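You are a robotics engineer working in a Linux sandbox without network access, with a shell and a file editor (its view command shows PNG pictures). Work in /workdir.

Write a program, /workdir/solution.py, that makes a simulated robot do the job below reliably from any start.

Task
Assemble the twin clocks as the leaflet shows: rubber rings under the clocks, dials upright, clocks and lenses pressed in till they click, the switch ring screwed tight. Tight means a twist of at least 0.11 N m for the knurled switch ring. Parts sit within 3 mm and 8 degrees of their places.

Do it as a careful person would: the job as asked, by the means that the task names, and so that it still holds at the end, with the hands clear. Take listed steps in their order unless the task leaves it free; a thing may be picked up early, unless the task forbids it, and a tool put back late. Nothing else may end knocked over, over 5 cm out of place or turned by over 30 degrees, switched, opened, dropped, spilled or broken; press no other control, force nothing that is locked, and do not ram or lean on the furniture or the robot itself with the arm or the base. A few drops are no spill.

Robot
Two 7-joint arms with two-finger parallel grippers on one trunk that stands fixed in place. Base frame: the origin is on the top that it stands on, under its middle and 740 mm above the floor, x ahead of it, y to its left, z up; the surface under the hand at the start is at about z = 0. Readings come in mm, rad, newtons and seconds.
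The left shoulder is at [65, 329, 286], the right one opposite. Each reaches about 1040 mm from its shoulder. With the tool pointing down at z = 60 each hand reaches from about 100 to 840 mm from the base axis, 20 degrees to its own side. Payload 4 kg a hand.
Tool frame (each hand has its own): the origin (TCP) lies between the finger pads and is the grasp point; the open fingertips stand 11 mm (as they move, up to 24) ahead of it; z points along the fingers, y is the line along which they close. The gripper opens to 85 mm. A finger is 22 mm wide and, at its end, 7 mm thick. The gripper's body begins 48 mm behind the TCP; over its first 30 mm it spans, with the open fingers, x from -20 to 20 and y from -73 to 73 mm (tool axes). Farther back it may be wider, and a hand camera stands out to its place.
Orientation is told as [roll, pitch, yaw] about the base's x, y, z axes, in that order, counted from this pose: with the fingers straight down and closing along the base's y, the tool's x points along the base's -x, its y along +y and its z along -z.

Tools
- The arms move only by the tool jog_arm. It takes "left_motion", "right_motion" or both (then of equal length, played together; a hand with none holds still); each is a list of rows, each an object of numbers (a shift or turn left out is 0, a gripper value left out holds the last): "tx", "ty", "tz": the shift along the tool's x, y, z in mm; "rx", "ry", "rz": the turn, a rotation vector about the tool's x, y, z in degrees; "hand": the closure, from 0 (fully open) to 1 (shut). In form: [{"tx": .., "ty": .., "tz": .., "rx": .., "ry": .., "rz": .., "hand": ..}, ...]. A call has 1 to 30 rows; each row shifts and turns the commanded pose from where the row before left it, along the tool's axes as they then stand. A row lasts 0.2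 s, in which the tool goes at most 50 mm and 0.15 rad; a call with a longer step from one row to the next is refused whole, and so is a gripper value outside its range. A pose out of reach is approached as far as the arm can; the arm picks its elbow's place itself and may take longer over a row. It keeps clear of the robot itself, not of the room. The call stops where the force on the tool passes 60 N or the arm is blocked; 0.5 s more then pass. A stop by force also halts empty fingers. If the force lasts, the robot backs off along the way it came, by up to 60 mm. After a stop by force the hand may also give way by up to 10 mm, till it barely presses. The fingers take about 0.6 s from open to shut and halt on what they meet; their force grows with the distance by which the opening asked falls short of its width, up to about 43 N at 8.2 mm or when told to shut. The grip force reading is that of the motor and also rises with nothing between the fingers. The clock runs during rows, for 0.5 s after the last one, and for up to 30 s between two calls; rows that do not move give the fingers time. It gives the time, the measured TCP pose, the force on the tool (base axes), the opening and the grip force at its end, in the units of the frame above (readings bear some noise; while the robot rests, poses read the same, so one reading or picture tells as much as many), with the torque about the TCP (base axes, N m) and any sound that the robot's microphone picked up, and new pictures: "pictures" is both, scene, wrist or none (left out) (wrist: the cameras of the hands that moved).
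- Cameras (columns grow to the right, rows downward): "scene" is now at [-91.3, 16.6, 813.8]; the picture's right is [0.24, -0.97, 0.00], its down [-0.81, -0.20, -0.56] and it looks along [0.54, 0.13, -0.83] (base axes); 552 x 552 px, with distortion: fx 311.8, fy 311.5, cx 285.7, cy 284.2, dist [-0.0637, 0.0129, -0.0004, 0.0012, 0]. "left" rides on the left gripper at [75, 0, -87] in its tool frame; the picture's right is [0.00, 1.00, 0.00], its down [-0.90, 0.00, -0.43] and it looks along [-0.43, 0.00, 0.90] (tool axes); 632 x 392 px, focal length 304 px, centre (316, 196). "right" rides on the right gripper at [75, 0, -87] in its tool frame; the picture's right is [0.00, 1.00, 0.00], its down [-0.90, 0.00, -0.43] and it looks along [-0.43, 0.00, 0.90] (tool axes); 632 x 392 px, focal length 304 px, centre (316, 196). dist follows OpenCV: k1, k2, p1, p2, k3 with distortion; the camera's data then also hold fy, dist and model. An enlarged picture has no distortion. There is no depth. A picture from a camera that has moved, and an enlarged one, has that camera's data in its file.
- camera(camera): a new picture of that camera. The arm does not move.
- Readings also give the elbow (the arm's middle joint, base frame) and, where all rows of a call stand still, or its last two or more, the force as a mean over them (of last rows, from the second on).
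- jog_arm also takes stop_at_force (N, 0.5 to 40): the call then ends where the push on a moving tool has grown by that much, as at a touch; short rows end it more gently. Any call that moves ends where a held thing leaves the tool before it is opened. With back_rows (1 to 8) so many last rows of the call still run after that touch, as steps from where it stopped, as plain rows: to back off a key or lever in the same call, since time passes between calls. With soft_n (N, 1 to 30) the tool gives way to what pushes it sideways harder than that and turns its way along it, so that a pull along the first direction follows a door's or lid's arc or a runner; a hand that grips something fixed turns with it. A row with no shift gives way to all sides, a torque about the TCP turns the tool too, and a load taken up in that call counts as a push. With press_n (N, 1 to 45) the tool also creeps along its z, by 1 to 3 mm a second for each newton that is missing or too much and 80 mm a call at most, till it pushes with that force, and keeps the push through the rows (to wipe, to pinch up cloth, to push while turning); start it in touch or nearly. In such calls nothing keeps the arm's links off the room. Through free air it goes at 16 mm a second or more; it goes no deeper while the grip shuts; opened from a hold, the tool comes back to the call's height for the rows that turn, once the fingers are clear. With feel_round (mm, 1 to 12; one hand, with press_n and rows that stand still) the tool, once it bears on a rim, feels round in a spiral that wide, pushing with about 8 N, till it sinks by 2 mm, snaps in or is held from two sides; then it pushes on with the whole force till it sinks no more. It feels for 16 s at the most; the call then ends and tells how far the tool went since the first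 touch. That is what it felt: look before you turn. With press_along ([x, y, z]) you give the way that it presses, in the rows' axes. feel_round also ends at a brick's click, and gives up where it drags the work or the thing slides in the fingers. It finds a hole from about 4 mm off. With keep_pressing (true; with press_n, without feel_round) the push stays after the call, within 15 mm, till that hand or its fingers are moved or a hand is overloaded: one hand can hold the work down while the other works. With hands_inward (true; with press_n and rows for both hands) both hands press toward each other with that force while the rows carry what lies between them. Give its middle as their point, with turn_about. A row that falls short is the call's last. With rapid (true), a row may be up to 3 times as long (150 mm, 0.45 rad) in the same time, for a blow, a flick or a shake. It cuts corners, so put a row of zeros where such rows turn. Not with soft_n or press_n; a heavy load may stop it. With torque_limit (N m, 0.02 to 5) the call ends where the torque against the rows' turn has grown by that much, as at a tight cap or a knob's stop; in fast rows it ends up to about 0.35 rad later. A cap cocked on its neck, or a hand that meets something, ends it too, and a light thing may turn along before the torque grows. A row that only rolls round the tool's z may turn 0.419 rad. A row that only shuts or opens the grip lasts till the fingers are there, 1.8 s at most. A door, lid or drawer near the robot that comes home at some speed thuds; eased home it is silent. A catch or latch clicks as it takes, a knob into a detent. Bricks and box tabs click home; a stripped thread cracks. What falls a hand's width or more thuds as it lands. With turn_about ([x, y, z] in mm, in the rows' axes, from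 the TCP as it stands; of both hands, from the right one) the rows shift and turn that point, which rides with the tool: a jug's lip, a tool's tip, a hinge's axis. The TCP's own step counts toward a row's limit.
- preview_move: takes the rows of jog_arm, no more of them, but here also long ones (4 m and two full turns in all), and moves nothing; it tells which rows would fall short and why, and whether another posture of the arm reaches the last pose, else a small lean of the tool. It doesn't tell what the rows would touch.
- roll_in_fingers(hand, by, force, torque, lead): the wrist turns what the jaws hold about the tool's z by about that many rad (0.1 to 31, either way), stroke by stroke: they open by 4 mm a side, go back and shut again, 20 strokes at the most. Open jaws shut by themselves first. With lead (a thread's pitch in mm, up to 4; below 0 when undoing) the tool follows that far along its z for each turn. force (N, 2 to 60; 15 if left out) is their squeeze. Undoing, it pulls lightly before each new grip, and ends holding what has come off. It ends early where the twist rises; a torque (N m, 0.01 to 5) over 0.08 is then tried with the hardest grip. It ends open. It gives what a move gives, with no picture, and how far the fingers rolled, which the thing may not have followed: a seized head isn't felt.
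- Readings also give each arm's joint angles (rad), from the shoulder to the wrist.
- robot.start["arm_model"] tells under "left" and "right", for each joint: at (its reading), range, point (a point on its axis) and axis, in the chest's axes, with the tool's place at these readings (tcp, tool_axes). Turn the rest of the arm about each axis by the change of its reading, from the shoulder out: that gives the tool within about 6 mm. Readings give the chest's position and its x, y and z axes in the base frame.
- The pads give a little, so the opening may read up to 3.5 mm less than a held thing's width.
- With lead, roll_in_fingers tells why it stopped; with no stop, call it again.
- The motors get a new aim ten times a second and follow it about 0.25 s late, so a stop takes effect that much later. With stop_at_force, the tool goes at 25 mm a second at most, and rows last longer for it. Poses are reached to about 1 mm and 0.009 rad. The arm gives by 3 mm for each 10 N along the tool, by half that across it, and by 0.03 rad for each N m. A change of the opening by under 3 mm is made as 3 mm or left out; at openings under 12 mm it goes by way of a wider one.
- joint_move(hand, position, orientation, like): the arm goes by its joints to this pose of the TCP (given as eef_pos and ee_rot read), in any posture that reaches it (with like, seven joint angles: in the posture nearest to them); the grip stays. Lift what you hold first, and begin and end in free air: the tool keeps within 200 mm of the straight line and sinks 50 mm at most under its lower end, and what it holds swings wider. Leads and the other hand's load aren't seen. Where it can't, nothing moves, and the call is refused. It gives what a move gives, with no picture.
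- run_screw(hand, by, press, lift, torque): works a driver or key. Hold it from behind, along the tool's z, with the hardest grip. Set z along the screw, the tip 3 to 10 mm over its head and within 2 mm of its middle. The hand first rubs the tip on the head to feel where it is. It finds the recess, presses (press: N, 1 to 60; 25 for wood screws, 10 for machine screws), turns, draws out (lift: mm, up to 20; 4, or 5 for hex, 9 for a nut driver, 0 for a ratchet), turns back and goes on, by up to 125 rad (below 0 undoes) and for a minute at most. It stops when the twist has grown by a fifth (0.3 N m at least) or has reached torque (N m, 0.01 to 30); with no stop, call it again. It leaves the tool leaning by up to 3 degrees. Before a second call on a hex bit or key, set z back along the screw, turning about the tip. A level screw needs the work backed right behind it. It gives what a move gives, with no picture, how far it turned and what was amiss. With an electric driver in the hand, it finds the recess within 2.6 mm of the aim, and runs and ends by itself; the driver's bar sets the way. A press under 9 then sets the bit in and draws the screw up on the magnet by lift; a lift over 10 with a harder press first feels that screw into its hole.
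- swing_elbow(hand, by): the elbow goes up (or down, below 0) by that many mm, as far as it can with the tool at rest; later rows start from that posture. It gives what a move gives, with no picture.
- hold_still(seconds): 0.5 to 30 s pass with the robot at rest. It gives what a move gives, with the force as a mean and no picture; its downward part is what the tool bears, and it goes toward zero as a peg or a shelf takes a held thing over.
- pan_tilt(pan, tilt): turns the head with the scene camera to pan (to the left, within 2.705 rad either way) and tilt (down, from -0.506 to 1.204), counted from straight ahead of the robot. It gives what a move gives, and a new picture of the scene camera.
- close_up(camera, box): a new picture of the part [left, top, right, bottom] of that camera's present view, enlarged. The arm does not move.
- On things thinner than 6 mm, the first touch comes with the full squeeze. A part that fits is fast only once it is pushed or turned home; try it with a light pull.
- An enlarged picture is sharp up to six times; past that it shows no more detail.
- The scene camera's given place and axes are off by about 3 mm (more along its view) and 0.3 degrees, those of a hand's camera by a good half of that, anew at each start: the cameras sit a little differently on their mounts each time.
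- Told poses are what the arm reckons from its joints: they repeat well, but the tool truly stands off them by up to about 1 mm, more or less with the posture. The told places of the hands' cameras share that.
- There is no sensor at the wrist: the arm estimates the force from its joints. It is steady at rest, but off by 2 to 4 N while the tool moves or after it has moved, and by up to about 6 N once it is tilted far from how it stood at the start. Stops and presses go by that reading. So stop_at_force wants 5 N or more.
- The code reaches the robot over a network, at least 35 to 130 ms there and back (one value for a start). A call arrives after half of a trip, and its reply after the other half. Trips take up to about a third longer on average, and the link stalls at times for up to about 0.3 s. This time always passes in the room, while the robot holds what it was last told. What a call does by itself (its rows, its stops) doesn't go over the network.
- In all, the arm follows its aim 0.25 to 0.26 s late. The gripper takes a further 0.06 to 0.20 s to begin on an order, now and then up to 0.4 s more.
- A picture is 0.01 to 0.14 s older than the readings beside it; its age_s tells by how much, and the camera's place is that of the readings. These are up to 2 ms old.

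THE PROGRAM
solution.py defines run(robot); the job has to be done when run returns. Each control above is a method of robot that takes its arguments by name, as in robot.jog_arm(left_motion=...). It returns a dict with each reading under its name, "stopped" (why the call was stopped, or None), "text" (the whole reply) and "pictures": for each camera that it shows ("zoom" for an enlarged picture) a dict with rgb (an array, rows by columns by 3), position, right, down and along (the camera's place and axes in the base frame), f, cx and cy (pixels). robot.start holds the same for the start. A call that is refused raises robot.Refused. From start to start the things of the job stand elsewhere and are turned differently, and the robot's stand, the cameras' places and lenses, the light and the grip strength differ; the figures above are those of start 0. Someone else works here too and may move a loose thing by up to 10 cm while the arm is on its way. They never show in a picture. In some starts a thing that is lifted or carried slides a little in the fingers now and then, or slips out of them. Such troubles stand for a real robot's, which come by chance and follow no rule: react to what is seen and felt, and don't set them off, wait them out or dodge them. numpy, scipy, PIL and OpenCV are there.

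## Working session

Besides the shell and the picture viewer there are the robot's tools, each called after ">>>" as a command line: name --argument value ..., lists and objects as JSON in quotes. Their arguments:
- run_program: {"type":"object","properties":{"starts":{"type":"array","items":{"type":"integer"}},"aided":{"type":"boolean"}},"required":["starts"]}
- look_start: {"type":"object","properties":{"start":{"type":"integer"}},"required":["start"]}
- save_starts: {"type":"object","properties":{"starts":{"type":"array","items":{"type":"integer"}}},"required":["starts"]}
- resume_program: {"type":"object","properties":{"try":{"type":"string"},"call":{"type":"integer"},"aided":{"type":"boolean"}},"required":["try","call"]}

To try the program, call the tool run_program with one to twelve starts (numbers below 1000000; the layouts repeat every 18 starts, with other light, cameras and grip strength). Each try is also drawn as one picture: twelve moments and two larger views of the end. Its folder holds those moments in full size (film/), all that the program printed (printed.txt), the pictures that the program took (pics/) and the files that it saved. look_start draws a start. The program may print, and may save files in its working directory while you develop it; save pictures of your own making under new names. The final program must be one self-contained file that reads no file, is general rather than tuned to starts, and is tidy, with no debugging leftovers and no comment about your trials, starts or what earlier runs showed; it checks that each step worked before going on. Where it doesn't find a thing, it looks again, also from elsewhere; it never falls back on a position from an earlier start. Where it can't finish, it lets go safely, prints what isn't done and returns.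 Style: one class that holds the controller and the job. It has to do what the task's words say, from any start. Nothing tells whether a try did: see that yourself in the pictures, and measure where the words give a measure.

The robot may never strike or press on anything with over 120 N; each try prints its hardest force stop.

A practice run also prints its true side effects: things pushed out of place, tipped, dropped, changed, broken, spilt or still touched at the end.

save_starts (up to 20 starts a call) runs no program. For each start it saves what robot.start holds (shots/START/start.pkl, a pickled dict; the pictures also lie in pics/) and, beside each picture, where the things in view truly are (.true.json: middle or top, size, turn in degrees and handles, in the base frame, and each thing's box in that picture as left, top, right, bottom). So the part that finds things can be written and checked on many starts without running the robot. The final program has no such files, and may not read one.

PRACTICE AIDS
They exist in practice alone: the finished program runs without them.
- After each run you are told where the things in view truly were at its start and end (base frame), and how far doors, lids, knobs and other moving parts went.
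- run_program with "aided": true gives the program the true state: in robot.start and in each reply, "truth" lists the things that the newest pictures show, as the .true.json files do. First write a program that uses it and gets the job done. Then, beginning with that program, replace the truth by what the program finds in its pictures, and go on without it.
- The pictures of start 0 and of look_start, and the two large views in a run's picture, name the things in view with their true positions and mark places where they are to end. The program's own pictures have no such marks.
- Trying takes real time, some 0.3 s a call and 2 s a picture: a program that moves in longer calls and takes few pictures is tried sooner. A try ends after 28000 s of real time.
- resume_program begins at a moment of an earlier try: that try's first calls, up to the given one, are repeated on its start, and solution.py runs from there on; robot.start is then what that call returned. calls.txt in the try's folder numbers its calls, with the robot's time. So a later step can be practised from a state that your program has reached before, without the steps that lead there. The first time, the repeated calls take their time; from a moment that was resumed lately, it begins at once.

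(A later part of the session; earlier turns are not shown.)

```bash
cd /workdir; ls; ls src; cat build.sh; cat src/90_debug.py; cmp solution.py final_v43.py
```

```text
build.sh
data
dev
final.py
final_v41.py
final_v43.py
pics
runs
shots
solution.py
src
src_v29
src_v32
src_v35
src_v38
src_v41
src_v43
start0
v
00_head.py
05_helpers.py
06_models.py
08_class.py
10_motion.py
20_camera.py
30_vision.py
40_bench.py
42_setup.py
45_survey.py
50_parts.py
55_search.py
60_grasp.py
70_job.py
90_debug.py
cat /workdir/src/*.py > /workdir/solution.py && python -c "import ast;ast.parse(open(\"/workdir/solution.py\").read())"


np.set_printoptions(precision=2, suppress=True, linewidth=200)
COUNT = [0]
LOG = open('log.txt', 'w')
def log(*a):
    print(*[round(float(x), 2) if isinstance(x, (float, np.floating)) else x for x in a], file=LOG, flush=True)
def brief(reply):
    return [l[:230] for l in reply["text"].splitlines() if any(k in l for k in ("heard", "stopped", "first touch", "rolled"))]
def save(tag, view, A, what):
    import pickle
    COUNT[0] += 1
    pickle.dump((view, what), open("%03d_%s.pkl" % (COUNT[0], tag), "wb"))
NAMES = {'green lamp lens': 'green lens', 'orange lamp lens': 'orange lens', 'blue lamp lens': 'blue lens', 'rubber mounting ring': 'rubber ring',
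         'knurled switch ring': 'switch ring', 'black speedometer': 'black clock', 'white rev counter': 'white clock'}
def _enlarged(self, camera, box):
    reply = self.robot.close_up(camera=camera, box=[int(round(edge)) for edge in box])
    self.truth = reply.get("truth") or []
    return self.view(camera, reply["pictures"]["zoom"])
ClockAssembler.enlarged = _enlarged
def truly(A, name, centre, rotation):
    for t in A.truth:
        if NAMES.get(t["name"]) == name and np.linalg.norm(t["centre"] - centre) < 40:
            log("   TRUE", (t["centre"] - centre) @ rotation, "tilt", t["tilt"], "yaw", t["yaw"])
_shortfall = ClockAssembler.shortfall
def _logged(self, hand, path):
    text = _shortfall(self, hand, path)
    if text:
        log("   objection", hand, path[-1][0].round(), path[-1][1][:, 2], path[-1][1][:, 0], " ".join(text.split())[:260])
    return text
ClockAssembler.shortfall = _logged
_routes = ClockAssembler.routes
def _r(self, hand, goal):
    n = 0
    for path in _routes(self, hand, goal):
        n += 1
        yield path
    if not n:
        log("   no route", hand, goal[0], goal[1][:, 2], goal[1][:, 0], "from", self.pose(hand)[0])
ClockAssembler.routes = _r

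def trace(e):
    import traceback
    return traceback.format_exc() if isinstance(e, (ValueError, cv2.error)) else ""
JL = open('joints.txt', 'w')
_jog = ClockAssembler.jog
def _j(self, hand, rows, **o):
    r = _jog(self, hand, rows, **o)
    p, R = self.pose(hand)
    if "heard" in r["text"]: log("      HEARD", hand, len(rows), list(o), p, brief(r), r.get("heard"))
    print(round(r["clock"], 1), hand[0], len(rows), p.round(), R[:, 2], round(np.arctan2(-R[1, 0], -R[0, 0]) / DEG), np.array(r[hand + "_joint angles"]), np.array(r[hand + "_elbow"]).round(), file=JL, flush=True)
    return r
ClockAssembler.jog = _j

PRESET, LAST = 0, 0
if PRESET or LAST:
    _init = ClockAssembler.__init__
    def _i(self, robot):
        _init(self, robot)
        self.fitted = SEATS[:PRESET]; self.begun.add(SEATS[PRESET].label)
    ClockAssembler.__init__ = _i
    SEATS = SEATS[:LAST or 8]


DROPS, TRENCH, ONLY = 0, False, "clock"
if DROPS: ROUNDS_PER_SEAT = 8
if DROPS:
    import sys as _sys
    _rng = np.random.default_rng()
    _plan = {}
    _glide, _advance = ClockAssembler.glide, ClockAssembler.advance
    def _a(self, seat):
        self.seat_now = seat.label
        _plan.setdefault(seat.label, _rng.choice(["pick", "travel", "enter"], p=[0.15, 0.8, 0.05]) if _rng.random() < DROPS and ONLY in seat.part else None)
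        return _advance(self, seat)
    def _g(self, hand, path):
        caller = _sys._getframe(1).f_code.co_name
        outer = _sys._getframe(2).f_code.co_name
        if TRENCH and caller == "pick" and self.holding(hand) and _plan.get(self.seat_now) and "clock" not in self.grip.name:
            _glide(self, hand, path)
            R = self.pose(hand)[1]
            spot = self.placed(self.housing, [_rng.uniform(3, 25), _rng.uniform(-22, 22), 122 + SHAPES[self.grip.name].height / 2])
            if self.travel(hand, spot - R @ self.grip.centre, R):
                _plan[self.seat_now] = "pick"
                path = [self.pose(hand)]
            else: return
        elif TRENCH: return _glide(self, hand, path)
        if self.holding(hand) and _plan.get(self.seat_now) == caller and outer != "park":
            _plan[self.seat_now] = None
            dense = [pose for a, b in zip([self.pose(hand)] + path, path) for pose in self.line(a, b, 48)]
            k = len(dense) - 1 if caller == "pick" else int(_rng.integers(len(dense)))
            if k: self.follow(hand, dense[:k])
            rows = self.rows(hand, dense[k:k + 2])
            rows[0]["hand"] = float(np.clip(1 - (self.grip.width + 8) / FULL_OPENING, 0, 1))
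            self.jog(hand, rows)
            p, R = self.pose(hand)
            log("Setback DROP", self.grip.name, caller, (p + R @ self.grip.centre).round(), "housing", ((p + R @ self.grip.centre - [*self.housing[:2], 0]) @ turn(UP, self.housing[2])).round())
            self.jog(hand, [{"hand": 1.0}])
            t = [t for t in self.robot.camera(camera="scene").get("truth") or [] if NAMES.get(t["name"]) == self.grip.name]
            log("Setback LANDED", [(np.round(x["centre"]).tolist(), x["tilt"]) for x in t])
            raise Setback("injected")
        return _glide(self, hand, path)
    ClockAssembler.glide, ClockAssembler.advance = _g, _a
```

```bash
cd /workdir; diff -r src_v43 src; cat dev/sum.sh; cat dev/sum2.sh
```

```text
diff -r src_v43/00_head.py src/00_head.py
32c32
< COLUMN_RADIUS = 50.0
---
> COLUMN_RADIUS, COLUMN_BERTH = 47.5, 57.0
diff -r src_v43/06_models.py src/06_models.py
19a20
> ROBOT_BLOCKS += [rectangle(x - 54, x, y - 29, y + 29, 90) for x, y, _ in SHOULDER.values()]
diff -r src_v43/45_survey.py src/45_survey.py
25c25
<         self.airspace = np.maximum(self.heights, np.maximum(cv2.dilate(bench, margin), CLUTTER_HEIGHT))
---
>         self.airspace = np.maximum(cv2.dilate(self.heights, None), cv2.dilate(bench, margin)).clip(CLUTTER_HEIGHT)
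diff -r src_v43/60_grasp.py src/60_grasp.py
21c21
<             for end, aside, depth in itertools.product((1, -1), (0, -5, 5), (3, 6)):
---
>             for end, aside, depth in itertools.product((1, -1), (0, -2.5, 2.5, -5, 5), (3, 6)):
28c28,29
<         across = np.array([1.0, 0, 0]) if abs(grip.axis[1]) > 0.7 else np.array([0, 1.0, 0])
---
>         endwise = abs(grip.axis[1]) > 0.7
>         across = np.array([1.0, 0, 0]) if endwise else np.array([0, 1.0, 0])
31c32
<         spins = np.arctan2(axis[1], axis[0]) + np.arange(24)[:, None] * 15 * DEG
---
>         spins = np.arctan2(axis[1], axis[0]) + np.arange(0, 360, 5 if endwise else 15)[:, None] * DEG
57a59,64
>     def cramp(self, position, rotation):
>         """A cost for bringing the hand's body nearer to an arm's column than the robot allows."""
>         body = self.hand_points(25) @ rotation.T + position
>         distance = min(np.linalg.norm((body - shoulder)[:, :2], axis=1).min() for shoulder in SHOULDER.values())
>         return 4 * ramp(distance, COLUMN_BERTH + 8, COLUMN_BERTH - 4)
> 
115c122
<             cost += 1.5 * self.times_failed(position, rotation)
---
>             cost += 1.5 * self.times_failed(position, rotation) + self.cramp(position, rotation)
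198c205,206
<         yield 0.7, np.r_[(middle - tips)[:2], top - 1 - tool[:, 2].min()], True
---
>         lowest = tool[tool[:, 2] < tool[:, 2].min() + 1].mean(0)
>         yield 1.2, np.r_[middle[:2], top - 1] - lowest, True
204c212
<                                for bearing in range(0, 360, 30) for lean in (18, 35)]
---
>                                for bearing in range(0, 360, 30) for lean in (18, 32, 44)]
212c220
<                     effort += 1.5 * self.times_failed(position, rotation)
---
>                     effort += 1.5 * self.times_failed(position, rotation) + self.cramp(position, rotation)
for d in /workdir/runs/$1*/; do echo "== $(basename $d) obj $(grep -c objection $d/log.txt) jm $(grep -c joint_move $d/calls.txt) exam $(grep -c ^examine $d/log.txt)"; grep -E "^(-----|Setback|set down|rake |track|Traceback)" $d/log.txt | grep -v "^track" | sed -E 's/ arm was stopped on its way: stopped in/:/; s/the commanded.*//' | cut -c1-${2:-110} | awk '/^-----/{printf "[%s %d] ", $2, $NF; next}{printf "\n   %s ", $0}'; echo; done
for d in /workdir/runs/$1*/; do echo "== $(basename $d)"; grep -E "^(-----|Setback|set down|rake |Traceback)" $d/log.txt | sed -E 's/ arm was stopped on its way: stopped in/:/; s/the commanded.*//; /injected/d; s/tool z.*axis/ax/; s/(True|False) .*/\1/' | cut -c1-105 | awk '/^-----/{printf "[%s %d] ", $2, $NF; next}{printf "\n   %s ", $0}' | sed 's/Setback//' | uniq; echo; done | awk '{k=$0; sub(/\[[a-z]+ [0-9]+\].*/,"",k); if(k==p){n++} else {if(n)print "     x" n; n=0; print}; p=k}'
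```

```bash
cd /workdir; sed -i 's/^PRESET, LAST = .*/PRESET, LAST = 0, 2/' src/90_debug.py; sh build.sh; grep -n "^PRESET" solution.py; python -c "print([n%18 for n in (77016,1020,408,12,30,48,210)])"
```

```text
2105:PRESET, LAST = 0, 2
[12, 12, 12, 12, 12, 12, 12]
```

>>> run_program --starts '[77016,1020,408,30,48,210]'

```text
start 77016: the program ran to its end; ended at 235 s after 168 calls; force stops 0; side effects: none; picture: runs/046_start77016/film.png
truly, at the start (base frame, mm): clock housing middle [269.0, 50.0, 59.0], turned -90.0 degrees; rubber mounting ring middle [311.0, 285.0, 24.0], turned -90.0 degrees; rubber mounting ring middle [357.0, 198.0, 24.0], turned -106.0 degrees; green lamp lens middle [253.0, 232.0, 30.0], turned -125.0 degrees; orange lamp lens middle [41.0, 271.0, 9.0], turned -124.0 degrees; blue lamp lens middle [131.0, 284.0, 12.0], turned 42.0 degrees; black speedometer middle [271.0, -198.0, 42.0], turned -69.0 degrees; white rev counter middle [316.0, -95.0, 42.0], turned -115.0 degrees; knurled switch ring middle [216.0, -130.0, 23.0], turned -90.0 degrees; clocks leaflet middle [546.0, 43.0, 133.0], turned -85.0 degrees; clock parts board middle [271.0, 50.0, 13.0], turned -90.0 degrees
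truly, at the end (base frame, mm): clock housing middle [269.0, 50.0, 59.0], turned -90.0 degrees; rubber mounting ring middle [311.0, 285.0, 24.0], turned -90.0 degrees; rubber mounting ring middle [357.0, 198.0, 24.0], turned -106.0 degrees; green lamp lens middle [253.0, 86.0, 79.0], turned 100.0 degrees; orange lamp lens middle [253.0, 50.0, 79.0], turned 119.0 degrees; blue lamp lens middle [131.0, 284.0, 12.0], turned 42.0 degrees; black speedometer middle [271.0, -198.0, 42.0], turned -69.0 degrees; white rev counter middle [316.0, -95.0, 42.0], turned -115.0 degrees; knurled switch ring middle [216.0, -130.0, 23.0], turned -90.0 degrees; yellow duster middle [309.0, -493.0, 22.0], its own corners [[368.0, -470.0, 5.0], [415.0, -534.0, 17.0], [259.0, -435.0, 43.0], [304.0, -403.0, 1.0]], 20% lying open; water tub middle [466.0, 550.0, 28.0], turned -90.0 degrees
The twin clocks are assembled.

start 1020: the program ran to its end; ended at 1981 s after 1444 calls; force stops 0; side effects: none; picture: runs/046_start1020/film.png
truly, at the start (base frame, mm): clock housing middle [269.0, 50.0, 59.0], turned -90.0 degrees; rubber mounting ring middle [311.0, 285.0, 24.0], turned -90.0 degrees; rubber mounting ring middle [357.0, 198.0, 24.0], turned -106.0 degrees; green lamp lens middle [253.0, 232.0, 30.0], turned -126.0 degrees; orange lamp lens middle [41.0, 271.0, 9.0], turned -124.0 degrees; blue lamp lens middle [131.0, 284.0, 12.0], turned 42.0 degrees; black speedometer middle [271.0, -198.0, 42.0], turned -69.0 degrees; white rev counter middle [316.0, -95.0, 42.0], turned -115.0 degrees; knurled switch ring middle [216.0, -130.0, 23.0], turned -90.0 degrees; clocks leaflet middle [546.0, 42.0, 133.0], turned -85.0 degrees; clock parts board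 middle [271.0, 50.0, 13.0], turned -90.0 degrees
truly, at the end (base frame, mm): clock housing middle [269.0, 50.0, 59.0], turned -90.0 degrees; rubber mounting ring middle [311.0, 285.0, 24.0], turned -90.0 degrees; rubber mounting ring middle [357.0, 198.0, 24.0], turned -106.0 degrees; green lamp lens middle [253.0, 86.0, 79.0], turned 144.0 degrees; orange lamp lens middle [77.0, 285.0, 9.0], turned 44.0 degrees; blue lamp lens middle [131.0, 284.0, 12.0], turned 42.0 degrees; black speedometer middle [301.0, -162.0, 42.0], turned -67.0 degrees; white rev counter middle [316.0, -95.0, 42.0], turned -115.0 degrees; knurled switch ring middle [216.0, -130.0, 23.0], turned -90.0 degrees; yellow duster middle [309.0, -493.0, 22.0], its own corners [[368.0, -470.0, 5.0], [415.0, -534.0, 17.0], [259.0, -435.0, 43.0], [304.0, -403.0, 1.0]], 20% lying open; water tub middle [466.0, 550.0, 28.0], turned -90.0 degrees
Not done: the orange lens. Last hindrance: no orange lens is to be seen.

start 408: the program ran to its end; ended at 232 s after 169 calls; force stops 0; side effects: none; picture: runs/046_start408/film.png
truly, at the start (base frame, mm): clock housing middle [269.0, 50.0, 59.0], turned -90.0 degrees; rubber mounting ring middle [311.0, 285.0, 24.0], turned -90.0 degrees; rubber mounting ring middle [357.0, 198.0, 24.0], turned -106.0 degrees; green lamp lens middle [253.0, 232.0, 30.0], turned -125.0 degrees; orange lamp lens middle [41.0, 271.0, 9.0], turned -124.0 degrees; blue lamp lens middle [131.0, 284.0, 12.0], turned 42.0 degrees; black speedometer middle [271.0, -198.0, 42.0], turned -69.0 degrees; white rev counter middle [316.0, -95.0, 42.0], turned -115.0 degrees; knurled switch ring middle [216.0, -130.0, 23.0], turned -90.0 degrees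; clocks leaflet middle [546.0, 43.0, 133.0], turned -85.0 degrees; clock parts board middle [271.0, 50.0, 13.0], turned -90.0 degrees; water tub middle [466.0, 550.0, 28.0], turned -90.0 degrees
truly, at the end (base frame, mm): clock housing middle [269.0, 50.0, 59.0], turned -90.0 degrees; rubber mounting ring middle [311.0, 285.0, 24.0], turned -90.0 degrees; rubber mounting ring middle [357.0, 198.0, 24.0], turned -106.0 degrees; green lamp lens middle [253.0, 86.0, 79.0], turned 144.0 degrees; orange lamp lens middle [253.0, 50.0, 79.0], turned 117.0 degrees; blue lamp lens middle [131.0, 284.0, 12.0], turned 42.0 degrees; black speedometer middle [271.0, -198.0, 42.0], turned -69.0 degrees; white rev counter middle [316.0, -95.0, 42.0], turned -115.0 degrees; knurled switch ring middle [216.0, -130.0, 23.0], turned -90.0 degrees; yellow duster middle [309.0, -493.0, 22.0], its own corners [[368.0, -470.0, 5.0], [415.0, -534.0, 17.0], [259.0, -435.0, 43.0], [304.0, -403.0, 1.0]], 20% lying open; water tub middle [466.0, 550.0, 28.0], turned -90.0 degrees
The twin clocks are assembled.

start 30: the program ran to its end; ended at 340 s after 315 calls; force stops 0; side effects: none; picture: runs/046_start30/film.png
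truly, at the start (base frame, mm): clock housing middle [269.0, 50.0, 59.0], turned -90.0 degrees; rubber mounting ring middle [311.0, 285.0, 24.0], turned -90.0 degrees; rubber mounting ring middle [357.0, 198.0, 24.0], turned -106.0 degrees; green lamp lens middle [253.0, 232.0, 30.0], turned -125.0 degrees; orange lamp lens middle [41.0, 271.0, 9.0], turned -124.0 degrees; blue lamp lens middle [131.0, 284.0, 12.0], turned 42.0 degrees; black speedometer middle [271.0, -198.0, 42.0], turned -69.0 degrees; white rev counter middle [316.0, -95.0, 42.0], turned -115.0 degrees; knurled switch ring middle [216.0, -130.0, 23.0], turned -90.0 degrees; clocks leaflet middle [546.0, 43.0, 133.0], turned -85.0 degrees; clock parts board middle [271.0, 50.0, 13.0], turned -90.0 degrees
truly, at the end (base frame, mm): clock housing middle [269.0, 50.0, 59.0], turned -90.0 degrees; rubber mounting ring middle [311.0, 285.0, 24.0], turned -90.0 degrees; rubber mounting ring middle [357.0, 198.0, 24.0], turned -106.0 degrees; green lamp lens middle [253.0, 86.0, 79.0], turned 99.0 degrees; orange lamp lens middle [253.0, 50.0, 79.0], turned 160.0 degrees; blue lamp lens middle [131.0, 284.0, 12.0], turned 42.0 degrees; black speedometer middle [271.0, -198.0, 42.0], turned -69.0 degrees; white rev counter middle [316.0, -95.0, 42.0], turned -115.0 degrees; knurled switch ring middle [216.0, -130.0, 23.0], turned -90.0 degrees; yellow duster middle [309.0, -493.0, 22.0], its own corners [[368.0, -470.0, 5.0], [415.0, -534.0, 17.0], [259.0, -435.0, 43.0], [304.0, -403.0, 1.0]], 20% lying open; water tub middle [466.0, 550.0, 28.0], turned -90.0 degrees
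The twin clocks are assembled.

start 48: the program ran to its end; ended at 249 s after 171 calls; force stops 0; side effects: none; picture: runs/046_start48/film.png
truly, at the start (base frame, mm): clock housing middle [269.0, 50.0, 59.0], turned -90.0 degrees; rubber mounting ring middle [311.0, 285.0, 24.0], turned -90.0 degrees; rubber mounting ring middle [357.0, 198.0, 24.0], turned -106.0 degrees; green lamp lens middle [253.0, 232.0, 30.0], turned -125.0 degrees; orange lamp lens middle [41.0, 271.0, 9.0], turned -124.0 degrees; blue lamp lens middle [131.0, 284.0, 12.0], turned 42.0 degrees; black speedometer middle [271.0, -198.0, 42.0], turned -69.0 degrees; white rev counter middle [316.0, -95.0, 42.0], turned -115.0 degrees; knurled switch ring middle [216.0, -130.0, 23.0], turned -90.0 degrees; clocks leaflet middle [546.0, 43.0, 133.0], turned -85.0 degrees; clock parts board middle [271.0, 50.0, 13.0], turned -90.0 degrees
truly, at the end (base frame, mm): clock housing middle [269.0, 50.0, 59.0], turned -90.0 degrees; rubber mounting ring middle [311.0, 285.0, 24.0], turned -90.0 degrees; rubber mounting ring middle [357.0, 198.0, 24.0], turned -106.0 degrees; green lamp lens middle [253.0, 86.0, 79.0], turned 145.0 degrees; orange lamp lens middle [253.0, 50.0, 79.0], turned 122.0 degrees; blue lamp lens middle [131.0, 284.0, 12.0], turned 42.0 degrees; black speedometer middle [271.0, -198.0, 42.0], turned -69.0 degrees; white rev counter middle [316.0, -95.0, 42.0], turned -115.0 degrees; knurled switch ring middle [216.0, -130.0, 23.0], turned -90.0 degrees; yellow duster middle [309.0, -493.0, 22.0], its own corners [[368.0, -470.0, 5.0], [415.0, -534.0, 17.0], [259.0, -435.0, 43.0], [304.0, -403.0, 1.0]], 20% lying open; water tub middle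 [466.0, 550.0, 28.0], turned -90.0 degrees
The twin clocks are assembled.

start 210: the program ran to its end; ended at 293 s after 191 calls; force stops 0; side effects: none; picture: runs/046_start210/film.png
truly, at the start (base frame, mm): clock housing middle [269.0, 50.0, 59.0], turned -90.0 degrees; rubber mounting ring middle [311.0, 285.0, 24.0], turned -90.0 degrees; rubber mounting ring middle [357.0, 198.0, 24.0], turned -106.0 degrees; green lamp lens middle [253.0, 232.0, 30.0], turned -125.0 degrees; orange lamp lens middle [41.0, 271.0, 9.0], turned -124.0 degrees; blue lamp lens middle [131.0, 284.0, 12.0], turned 42.0 degrees; black speedometer middle [271.0, -198.0, 42.0], turned -69.0 degrees; white rev counter middle [316.0, -95.0, 42.0], turned -115.0 degrees; knurled switch ring middle [216.0, -130.0, 23.0], turned -90.0 degrees; clocks leaflet middle [546.0, 43.0, 133.0], turned -85.0 degrees; water tub middle [466.0, 550.0, 28.0], turned -90.0 degrees; clock parts board middle [271.0, 50.0, 13.0], turned -90.0 degrees
truly, at the end (base frame, mm): clock housing middle [269.0, 50.0, 59.0], turned -90.0 degrees; rubber mounting ring middle [311.0, 285.0, 24.0], turned -90.0 degrees; rubber mounting ring middle [357.0, 198.0, 24.0], turned -106.0 degrees; green lamp lens middle [253.0, 86.0, 79.0], turned 100.0 degrees; orange lamp lens middle [253.0, 50.0, 79.0], turned 80.0 degrees; black speedometer middle [271.0, -198.0, 42.0], turned -69.0 degrees; white rev counter middle [316.0, -95.0, 42.0], turned -115.0 degrees; knurled switch ring middle [216.0, -130.0, 23.0], turned -90.0 degrees; yellow duster middle [309.0, -493.0, 22.0], its own corners [[368.0, -470.0, 5.0], [415.0, -534.0, 17.0], [259.0, -435.0, 43.0], [304.0, -403.0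, 1.0]], 20% lying open; water tub middle [466.0, 550.0, 28.0], turned -90.0 degrees
The twin clocks are assembled.
```

```bash
cd /workdir; sh dev/sum.sh 046 150; grep -v "objection\|no route" runs/046_start1020/log.txt | cut -c1-200 | head -150
```

```text
== 046_start1020 obj 95 jm 6 exam 123
[green 38] [orange 80] 
   rake right [  5.72 270.23  30.56] [ 57.96 -15.53   0.  ] False [ 0.46  0.26 -0.85] [-0.87  0.31 -0.37] [orange 131] 
   rake right [ 22.18 260.49  29.73] [60.  0.  0.] False [ 0.6   0.35 -0.72] [ 0.79 -0.12  0.6 ] [orange 192] 
   Setback: no orange lens is to be seen  [orange 325] 
   Setback: no orange lens is to be seen  [orange 497] 
   Setback: no orange lens is to be seen  [orange 690] 
   Setback: no orange lens is to be seen  [orange 847] 
   Setback: no orange lens is to be seen  [orange 1025] 
   Setback: no orange lens is to be seen  [orange 1216] 
   Setback: no orange lens is to be seen  [orange 1398] 
   Setback: no orange lens is to be seen  [orange 1576] 
   Setback: no orange lens is to be seen  [orange 1773] 
   Setback: no orange lens is to be seen  
== 046_start210 obj 16 jm 0 exam 6
[green 39] [orange 84] 
   rake right [  4.33 274.31  28.97] [ 51.96 -30.     0.  ] False [ 0.6   0.35 -0.72] [-0.74  0.57 -0.35] [orange 138] 
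   rake right [ 45.58 257.28  30.61] [60.  0.  0.] False [-0.26  0.46 -0.85] [-0.07 -0.89 -0.46] [orange 182] 
   set down at [252.1  194.55  44.74] tool z [ 0.69  0.01 -0.72] axis [-0. -0.  1.] [orange 248] 
== 046_start30 obj 119 jm 3 exam 6
[green 40] [orange 87] 
   rake right [  4.9  270.35  30.56] [ 57.96 -15.53   0.  ] False [ 0.46  0.26 -0.85] [-0.87  0.31 -0.37] [orange 138] 
   rake right [ 11.89 275.71  27.68] [ 42.43 -42.43   0.  ] False [ 0.6   0.35 -0.72] [ 0.64 -0.74  0.18] [orange 219] 
   set down at [254.23 209.57  49.27] tool z [ 0.64  0.01 -0.77] axis [-0.  0.  1.] [orange 292] 
== 046_start408 obj 6 jm 0 exam 5
[green 40] [orange 81] 
   set down at [269.1  226.4   47.57] tool z [ 0.07 -0.06 -1.  ] axis [-0.5  -0.87  0.  ] [orange 128] 
   set down at [266.59 180.53  43.56] tool z [ 0.77 -0.   -0.64] axis [ 0. -0.  1.] [orange 178] 
== 046_start48 obj 9 jm 0 exam 5
[green 44] [orange 86] 
   set down at [269.66 226.35  47.46] tool z [ 0.08 -0.04 -1.  ] axis [-0.5  -0.87  0.  ] [orange 140] 
   set down at [267.36 180.19  43.5 ] tool z [ 0.77 -0.   -0.64] axis [-0.  0.  1.] [orange 191] 
== 046_start77016 obj 6 jm 0 exam 5
[green 42] [orange 84] 
   set down at [268.58 226.41  47.27] tool z [ 0.08 -0.04 -1.  ] axis [-0.5  -0.87  0.  ] [orange 136] 
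   set down at [252.15 180.13  45.22] tool z [ 0.64  0.   -0.77] axis [-0. -0.  1.] [orange 188] 
spot housing [268.  44.   0.] 2.15
calibrate left 3 [269.66  48.4    0.  ] 0.9 [ 0.56 -0.07 -2.7   0.65  0.51  0.31]
calibrate right 3 [269.09  49.36  -0.  ] 0.88 [ 0.93 -0.84 -0.49  1.23 -0.68 -0.44]
head 0.9
----- green lens 38.4
survey [-0.03 -0.12  0.  ] 0.9
examine green lens [253.18  85.4   79.  ] -> [233.15  67.64  97.69] [-0.53  0.08 -0.84] [0.06 0.   0.37 0.25]
examine green lens [256.57 235.    33.  ] -> [253.02 231.15  30.  ] [0. 0. 1.] [0.73 0.35 0.57 0.45]
options 24 ['r0.0', 'r0.0', 'r0.0', 'r0.0']
grasp right [ 0.    0.   24.36] [ 0.  0. -1.] tool z [-0. -0. -1.] x [-0.26  0.96 -0.  ] 34.6 0.0
confirm [ 0.31 -0.18 -0.  ] [0.79 0.4 ] 0.2
closed 17.1 35.4 [0.3, 0.5, 1.4]
width 17.1
sight seat [-0.19  0.09 -0.07] 0.97
width 17.1
in hand [ 0.12 -0.18  0.29] [0.37 0.38] lower [-0.01 -0.    2.56] 0.54
width 17.1
   touch [-0.1   0.44  4.01] [0.2, 0.5, -1.1] stopped in row 5 (right hand): the force on the tool changed by as much as was asked; the commanded pose now lies on the row's line, as far along as t
enter foot 72.01 72.3 [  -0.11    0.11 -165.13] [0.7, 1.6, 0.0] []
      HEARD right 10 ['press_n', 'press_along'] [251.8  85.4 104.3] ['heard: snap'] snap
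press 25 {} [251.8  85.4 104.3] [   0.      0.23 -165.01] [-3.6, -7.0, 24.0] ['heard: snap']
pressed foot 66.61 67.0
sits? green lens [-0.4   0.13  1.89] 0.17 [0.7  0.43 0.67 0.49]
----- orange lens 80.2
survey [ 0.18 -0.18  0.  ] 0.9
examine orange lens [ 45.95 263.32  15.  ] -> [ 42.68 270.02   8.72] [ 0.84 -0.54 -0.03] [0.74 0.29 0.73 0.26 0.62 0.18]
options 0 []
options 1 ['r9.8']
options 30 ['r-3.9', 'r-3.9', 'r-3.7', 'r-3.5']
rake right [  5.72 270.23  30.56] [ 57.96 -15.53   0.  ] False [ 0.46  0.26 -0.85] [-0.87  0.31 -0.37]
raked [ 21.6 266.2  30. ]
----- orange lens 131.6
survey [ 0.2  -0.15  0.  ] 0.9
examine orange lens [ 61.76 260.89  15.  ] -> [ 61.29 268.5    8.64] [ 0.7  -0.71 -0.03] [0.58 0.33 0.71 0.25 0.45 0.12]
options 0 []
options 0 []
options 2 ['r8.6', 'r10.5']
options 30 ['r-3.6', 'r-3.6', 'r-3.5', 'r-3.5']
rake right [ 22.18 260.49  29.73] [60.  0.  0.] False [ 0.6   0.35 -0.72] [ 0.79 -0.12  0.6 ]
raked [ 49.9 260.6  29.1]
----- orange lens 192.6
survey [ 0.18 -0.17  0.  ] 0.91
examine orange lens [ 79.39 278.93  15.  ] -> [ 79.41 282.73   6.74] [0.11 0.04 0.99] [0.42 0.04 0.32 0.  ]
examine orange lens [121.29 268.5    9.  ] -> [131.35 283.57  16.27] [-0.    0.03 -1.  ] [ 0.59 -0.36  0.65 -0.4 ]
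survey [ 0.2  -0.13  0.  ] 0.91
unfold left [-1.634, 0.248, -1.014, 1.934, 0.239, 1.089, 2.438]
examine orange lens [294.76 261.64  29.  ] -> [281.45 281.18  17.88] [-0.54  0.71 -0.46] [0.01 0.05 0.1  0.26]
examine orange lens [ 255.71 -442.41   15.  ] -> [ 275.47 -461.39   36.58] [ 0.32  0.29 -0.9 ] [ 0.03 -0.07  0.   -0.1 ]
examine orange lens [ 318.55 -498.88   15.  ] -> [ 324.13 -490.85   35.52] [-0.16 -0.38  0.91] [ 0.28 -0.32  0.41  0.08]
examine orange lens [252.9  49.5  79. ] -> [233.13  59.62  98.03] [-0.52  0.09 -0.85] [ 0.1  -0.34  0.31  0.26]
survey [ 0.19 -0.18  0.  ] 0.9
examine orange lens [296.23 299.24  29.  ] -> [284.95 297.91  16.22] [-0.44  0.07 -0.9 ] [-0.03  0.07 -0.02  0.24]
examine orange lens [410.77 471.15  11.  ] -> [431.07 490.79  32.51] [-0.39  0.08 -0.92] [-0.   -0.09  0.   -0.08]
examine orange lens [229.07 526.31  11.  ] -> [248.45 545.69  32.88] [ 0.42  0.   -0.91] [-0.   -0.11  0.   -0.06]
Setback: no orange lens is to be seen 
----- orange lens 325.9
survey [ 0.15 -0.16  0.  ] 0.9
examine orange lens [ 79.85 279.65  13.  ] -> [ 77.73 284.52   9.1 ] [ 0.72 -0.7  -0.03] [ 0.46  0.08  0.33 -0.04]
examine orange lens [191.37 433.11   9.  ] -> [210.75 452.49  30.88] [ 0.  0. -1.] [ 0.   -0.08 -0.   -0.09]
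examine orange lens [ 50.75 461.38   9.  ] -> [ 70.13 480.76  30.88] [ 0.  0. -1.] [ 0.   -0.15 -0.   -0.11]
unfold left [-1.632, 0.251, -1.012, 1.934, 0.239, 1.089, 2.442]
examine orange lens [121.29 268.5    9.  ] -> [131.21 283.76  16.  ] [ 0.05  0.   -1.  ] [ 0.62 -0.38  0.67 -0.4 ]
survey [ 0.18 -0.19  0.  ] 0.91
unfold left [-1.646, 0.244, -1.025, 1.939, 0.236, 1.082, 2.443]
examine orange lens [296.82 259.62  29.  ] -> [281.36 279.1   20.21] [-0.71  0.53 -0.46] [0.04 0.06 0.11 0.25]
examine orange lens [ 259.47 -446.17   13.  ] -> [ 279.41 -464.9    34.42] [ 0.32  0.28 -0.9 ] [ 0.03 -0.08 -0.   -0.09]
examine orange lens [ 317.26 -497.72   15.  ] -> [ 323.34 -491.63   37.37] [ 0.04 -0.38  0.92] [ 0.23 -0.32  0.41  0.13]
examine orange lens [252.9  49.5  79. ] -> [234.46  65.48  98.94] [-0.36  0.74 -0.56] [ 0.08 -0.08  0.21  0.28]
survey [ 0.18 -0.18  0.  ] 0.9
examine orange lens [411.96 472.06  11.  ] -> [432.7  492.02  32.41] [-0.41  0.07 -0.91] [ 0.   -0.09  0.   -0.07]
examine orange lens [293.79 298.72  29.  ] -> [289.31 278.26  17.11] [ 0.35 -0.15 -0.92] [ 0.04  0.18 -0.03  0.04]
Setback: no orange lens is to be seen 
----- orange lens 497.9
survey [ 0.17 -0.18  0.  ] 0.9
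examine orange lens [ 79.39 278.93  15.  ] -> [ 78.04 284.47   8.78] [ 0.69 -0.73 -0.01] [ 0.46  0.08  0.32 -0.04]
examine orange lens [191.4  433.22   9.  ] -> [210.78 452.59  30.88] [ 0.  0. -1.] [ 0.  -0.1 -0.  -0.1]
examine orange lens [ 50.95 461.37   9.  ] -> [ 70.32 480.74  30.88] [ 0.  0. -1.] [ 0.   -0.16 -0.   -0.12]
unfold left [-1.63, 0.25, -1.009, 1.934, 0.234, 1.087, 2.442]
examine orange lens [ 319.61 -125.01   27.  ] -> [ 303.37 -144.66   43.44] [-0.35 -0.28 -0.89] [0.22 0.19 0.03 0.16]
examine orange lens [ 319.14 -171.43   27.  ] -> [ 316.37 -152.87   49.13] [ 0.13  0.84 -0.52] [0.06 0.11 0.11 0.19]
examine orange lens [ 286.94 -229.29   25.  ] -> [ 306.74 -209.95   47.04] [ 0.01  0.   -1.  ] [-0.   -0.08 -0.   -0.1 ]
examine orange lens [121.29 268.5    9.  ] -> [131.08 283.68  16.04] [ 0.05  0.   -1.  ] [ 0.6  -0.37  0.67 -0.4 ]
survey [ 0.17 -0.13  0.  ] 0.91
unfold right [-1.66, 0.26, -1.054, 1.939, 0.257, 1.084, 2.416]
examine orange lens [ 256.43 -441.97   15.  ] -> [ 275.79 -462.24   36.89] [-0.35 -0.23 -0.91] [-0.01 -0.08  0.   -0.12]
examine orange lens [ 320.9  -499.92   15.  ] -> [ 323.8  -493.79   35.55] [ 0.33 -0.29  0.9 ] [ 0.25 -0.47  0.38  0.2 ]
examine orange lens [252.9  49.5  79. ] -> [231.98  59.81  95.77] [-0.52  0.17 -0.84] [ 0.09 -0.18  0.32  0.27]
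survey [ 0.17 -0.18  0.  ] 0.91
examine orange lens [299.19 259.07  29.  ] -> [282.62 278.    19.65] [-0.71  0.5  -0.49] [0.03 0.03 0.11 0.28]
examine orange lens [411.31 471.39  11.  ] -> [432.01 491.34  32.44] [ 0.  0. -1.] [-0.   -0.07  0.   -0.08]
Setback: no orange lens is to be seen 
----- orange lens 690.7
survey [ 0.22 -0.12  0.  ] 0.9
examine orange lens [ 79.33 279.01  15.  ] -> [ 79.75 282.43   8.34] [-0.31 -0.18  0.94] [ 0.5   0.05  0.25 -0.01]
examine orange lens [190.87 430.61   9.  ] -> [170.87 449.99  30.88] [-0.26  0.33 -0.91] [ 0.   -0.12 -0.01 -0.22]
examine orange lens [ 50.94 460.29   9.  ] -> [ 70.31 479.67  30.88] [ 0. -0. -1.] [ 0.   -0.17 -0.   -0.11]
examine orange lens [ 319.98 -125.27   27.  ] -> [ 303.31 -144.98   43.64] [-0.33 -0.26 -0.91] [0.22 0.19 0.02 0.17]
examine orange lens [ 319.3  -171.49   27.  ] -> [ 323.55 -177.22   46.6 ] [ 0.45  0.04 -0.89] [ 0.17  0.28  0.04 -0.07]
examine orange lens [ 285.75 -228.62   27.  ] -> [ 305.63 -209.38   49.08] [-0.  0. -1.] [-0.   -0.09 -0.   -0.1 ]
examine orange lens [121.29 268.5    9.  ] -> [130.84 283.59  16.95] [ 0.06  0.01 -1.  ] [ 0.59 -0.37  0.66 -0.39]
survey [ 0.17 -0.18  0.  ] 0.9
examine orange lens [301.46 257.33  29.  ] -> [283.11 276.88  20.39] [-0.72  0.53 -0.45] [0.02 0.05 0.12 0.27]
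examine orange lens [ 255.99 -442.01   15.  ] -> [ 275.93 -461.73   36.86] [ 0.33  0.29 -0.9 ] [ 0.03 -0.06  0.   -0.05]
examine orange lens [ 318.79 -498.5    15.  ] -> [ 324.38 -491.51   35.99] [ 0.1  -0.36  0.93] [ 0.25 -0.34  0.46  0.12]
examine orange lens [252.9  49.5  79. ] -> [233.08  66.27  99.82] [-0.59  0.55 -0.59] [ 0.04 -0.05  0.17  0.34]
survey [ 0.17 -0.18  0.  ] 0.91
examine orange lens [409.82 470.83  11.  ] -> [430.09 490.78  32.66] [ 0.43  0.01 -0.9 ] [-0.   -0.05 -0.   -0.12]
Setback: no orange lens is to be seen 
----- orange lens 847.3
survey [ 0.2  -0.16  0.  ] 0.9
examine orange lens [ 79.33 278.89  15.  ] -> [ 79.68 282.45   8.71] [0.02 0.13 0.99] [ 0.38 -0.02  0.29 -0.02]
examine orange lens [191.88 431.17   9.  ] -> [171.88 450.54  30.88] [-0.26  0.33 -0.91] [ 0.   -0.12 -0.   -0.22]
examine orange lens [ 51.65 460.49   9.  ] -> [ 71.03 479.86  30.88] [ 0.  0. -1.] [-0.   -0.17 -0.   -0.12]
examine orange lens [ 319.61 -125.02   27.  ] -> [ 302.64 -144.46   43.29] [-0.4  -0.2  -0.89] [0.21 0.18 0.03 0.17]
examine orange lens [ 319.07 -171.55   27.  ] -> [ 320.19 -179.8    44.75] [-0.16 -0.4  -0.9 ] [ 0.22  0.18  0.06 -0.03]
examine orange lens [ 283.41 -228.62   27.  ] -> [ 302.72 -209.03   49.03] [-0.43  0.07 -0.9 ] [-0.   -0.1   0.   -0.11]
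examine orange lens [121.29 268.5    9.  ] -> [131.13 283.7   15.54] [ 0.03  0.06 -1.  ] [ 0.6  -0.38  0.67 -0.39]
survey [ 0.17 -0.13  0.  ] 0.91
unfold right [-1.635, 0.25, -1.014, 1.936, 0.236, 1.084, 2.443]
examine orange lens [295.64 261.35  29.  ] -> [281.58 280.88  21.49] [-0.71  0.51 -0.48] [0.03 0.02 0.1  0.26]
examine orange lens [ 256.48 -442.51   15.  ] -> [ 276.22 -461.97   36.75] [ 0.33  0.29 -0.9 ] [ 0.04 -0.07 -0.   -0.08]
examine orange lens [ 317.61 -497.53   15.  ] -> [ 323.88 -491.6    38.43] [ 0.07 -0.37  0.93] [ 0.23 -0.36  0.43  0.11]
examine orange lens [252.9  49.5  79. ] -> [232.07  59.79  95.97] [-0.54  0.12 -0.84] [ 0.09 -0.05  0.32  0.28]
survey [ 0.18 -0.18  0.  ] 0.9
examine orange lens [409.12 470.86  11.  ] -> [428.92 490.46  32.76] [ 0.43  0.   -0.91] [-0.   -0.06 -0.01 -0.13]
examine orange lens [293.   299.48  29.  ] -> [287.53 297.72  14.65] [ 0.06  0.43 -0.9 ] [-0.02  0.1   0.02  0.11]
Setback: no orange lens is to be seen 
----- orange lens 1025.8
survey [ 0.17 -0.17  0.  ] 0.9
examine orange lens [ 79.38 278.94  15.  ] -> [ 79.36 282.75   7.02] [0.07 0.01 1.  ] [0.43 0.02 0.32 0.03]
examine orange lens [191.62 430.81   9.  ] -> [210.96 450.16  30.87] [ 0.  0. -1.] [ 0.   -0.1  -0.   -0.09]
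examine orange lens [ 51.68 460.49   9.  ] -> [ 71.05 479.87  30.88] [ 0.  0. -1.] [-0.   -0.17 -0.   -0.12]
examine orange lens [ 319.69 -125.03   27.  ] -> [ 303.11 -144.62   43.59] [-0.35 -0.25 -0.9 ] [0.22 0.19 0.03 0.16]
examine orange lens [ 320.24 -172.03   25.  ] -> [ 323.09 -176.85   45.13] [ 0.38  0.19 -0.91] [ 0.24  0.27  0.06 -0.06]
examine orange lens [ 291.44 -228.59   27.  ] -> [ 311.33 -208.87   49.29] [-0.44  0.06 -0.9 ] [-0.   -0.08  0.01 -0.12]
examine orange lens [121.29 268.5    9.  ] -> [131.19 283.68  16.17] [ 0.03  0.05 -1.  ] [ 0.58 -0.38  0.67 -0.39]
survey [ 0.16 -0.17  0.  ] 0.9
examine orange lens [298.09 259.81  29.  ] -> [282.36 279.88  19.08] [-0.52  0.73 -0.44] [-0.    0.09  0.11  0.26]
examine orange lens [ 258.38 -444.01   15.  ] -> [ 278.4  -463.19   36.66] [ 0.33  0.29 -0.9 ] [ 0.03 -0.06 -0.   -0.08]
examine orange lens [ 319.34 -499.23   15.  ] -> [ 324.25 -490.76   34.12] [-0.06 -0.4   0.91] [ 0.27 -0.34  0.45  0.1 ]
examine orange lens [252.9  49.5  79. ] -> [231.84  59.9   94.81] [-0.56  0.07 -0.83] [ 0.1  -0.22  0.31  0.29]
survey [ 0.17 -0.13  0.  ] 0.9
examine orange lens [299.78 301.91  29.  ] -> [281.02 281.6   20.08] [-0.56 -0.69 -0.46] [ 0.01 -0.13  0.07  0.22]
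examine orange lens [407.47 472.51  11.  ] -> [427.44 492.05  32.63] [-0.26  0.33 -0.91] [-0.   -0.13  0.   -0.08]
Setback: no orange lens is to be seen 
----- orange lens 1216.5
survey [ 0.19 -0.13  0.  ] 0.91
examine orange lens [ 79.33 278.9   15.  ] -> [ 80.   282.7    7.82] [-0.36 -0.11  0.93] [ 0.52  0.01  0.3  -0.05]
examine orange lens [191.57 430.88   9.  ] -> [210.92 450.3   30.89] [-0.  0. -1.] [ 0.   -0.09 -0.   -0.1 ]
examine orange lens [ 51.68 460.57   9.  ] -> [ 71.05 479.94  30.88] [ 0.  0. -1.] [ 0.   -0.15 -0.   -0.13]
```

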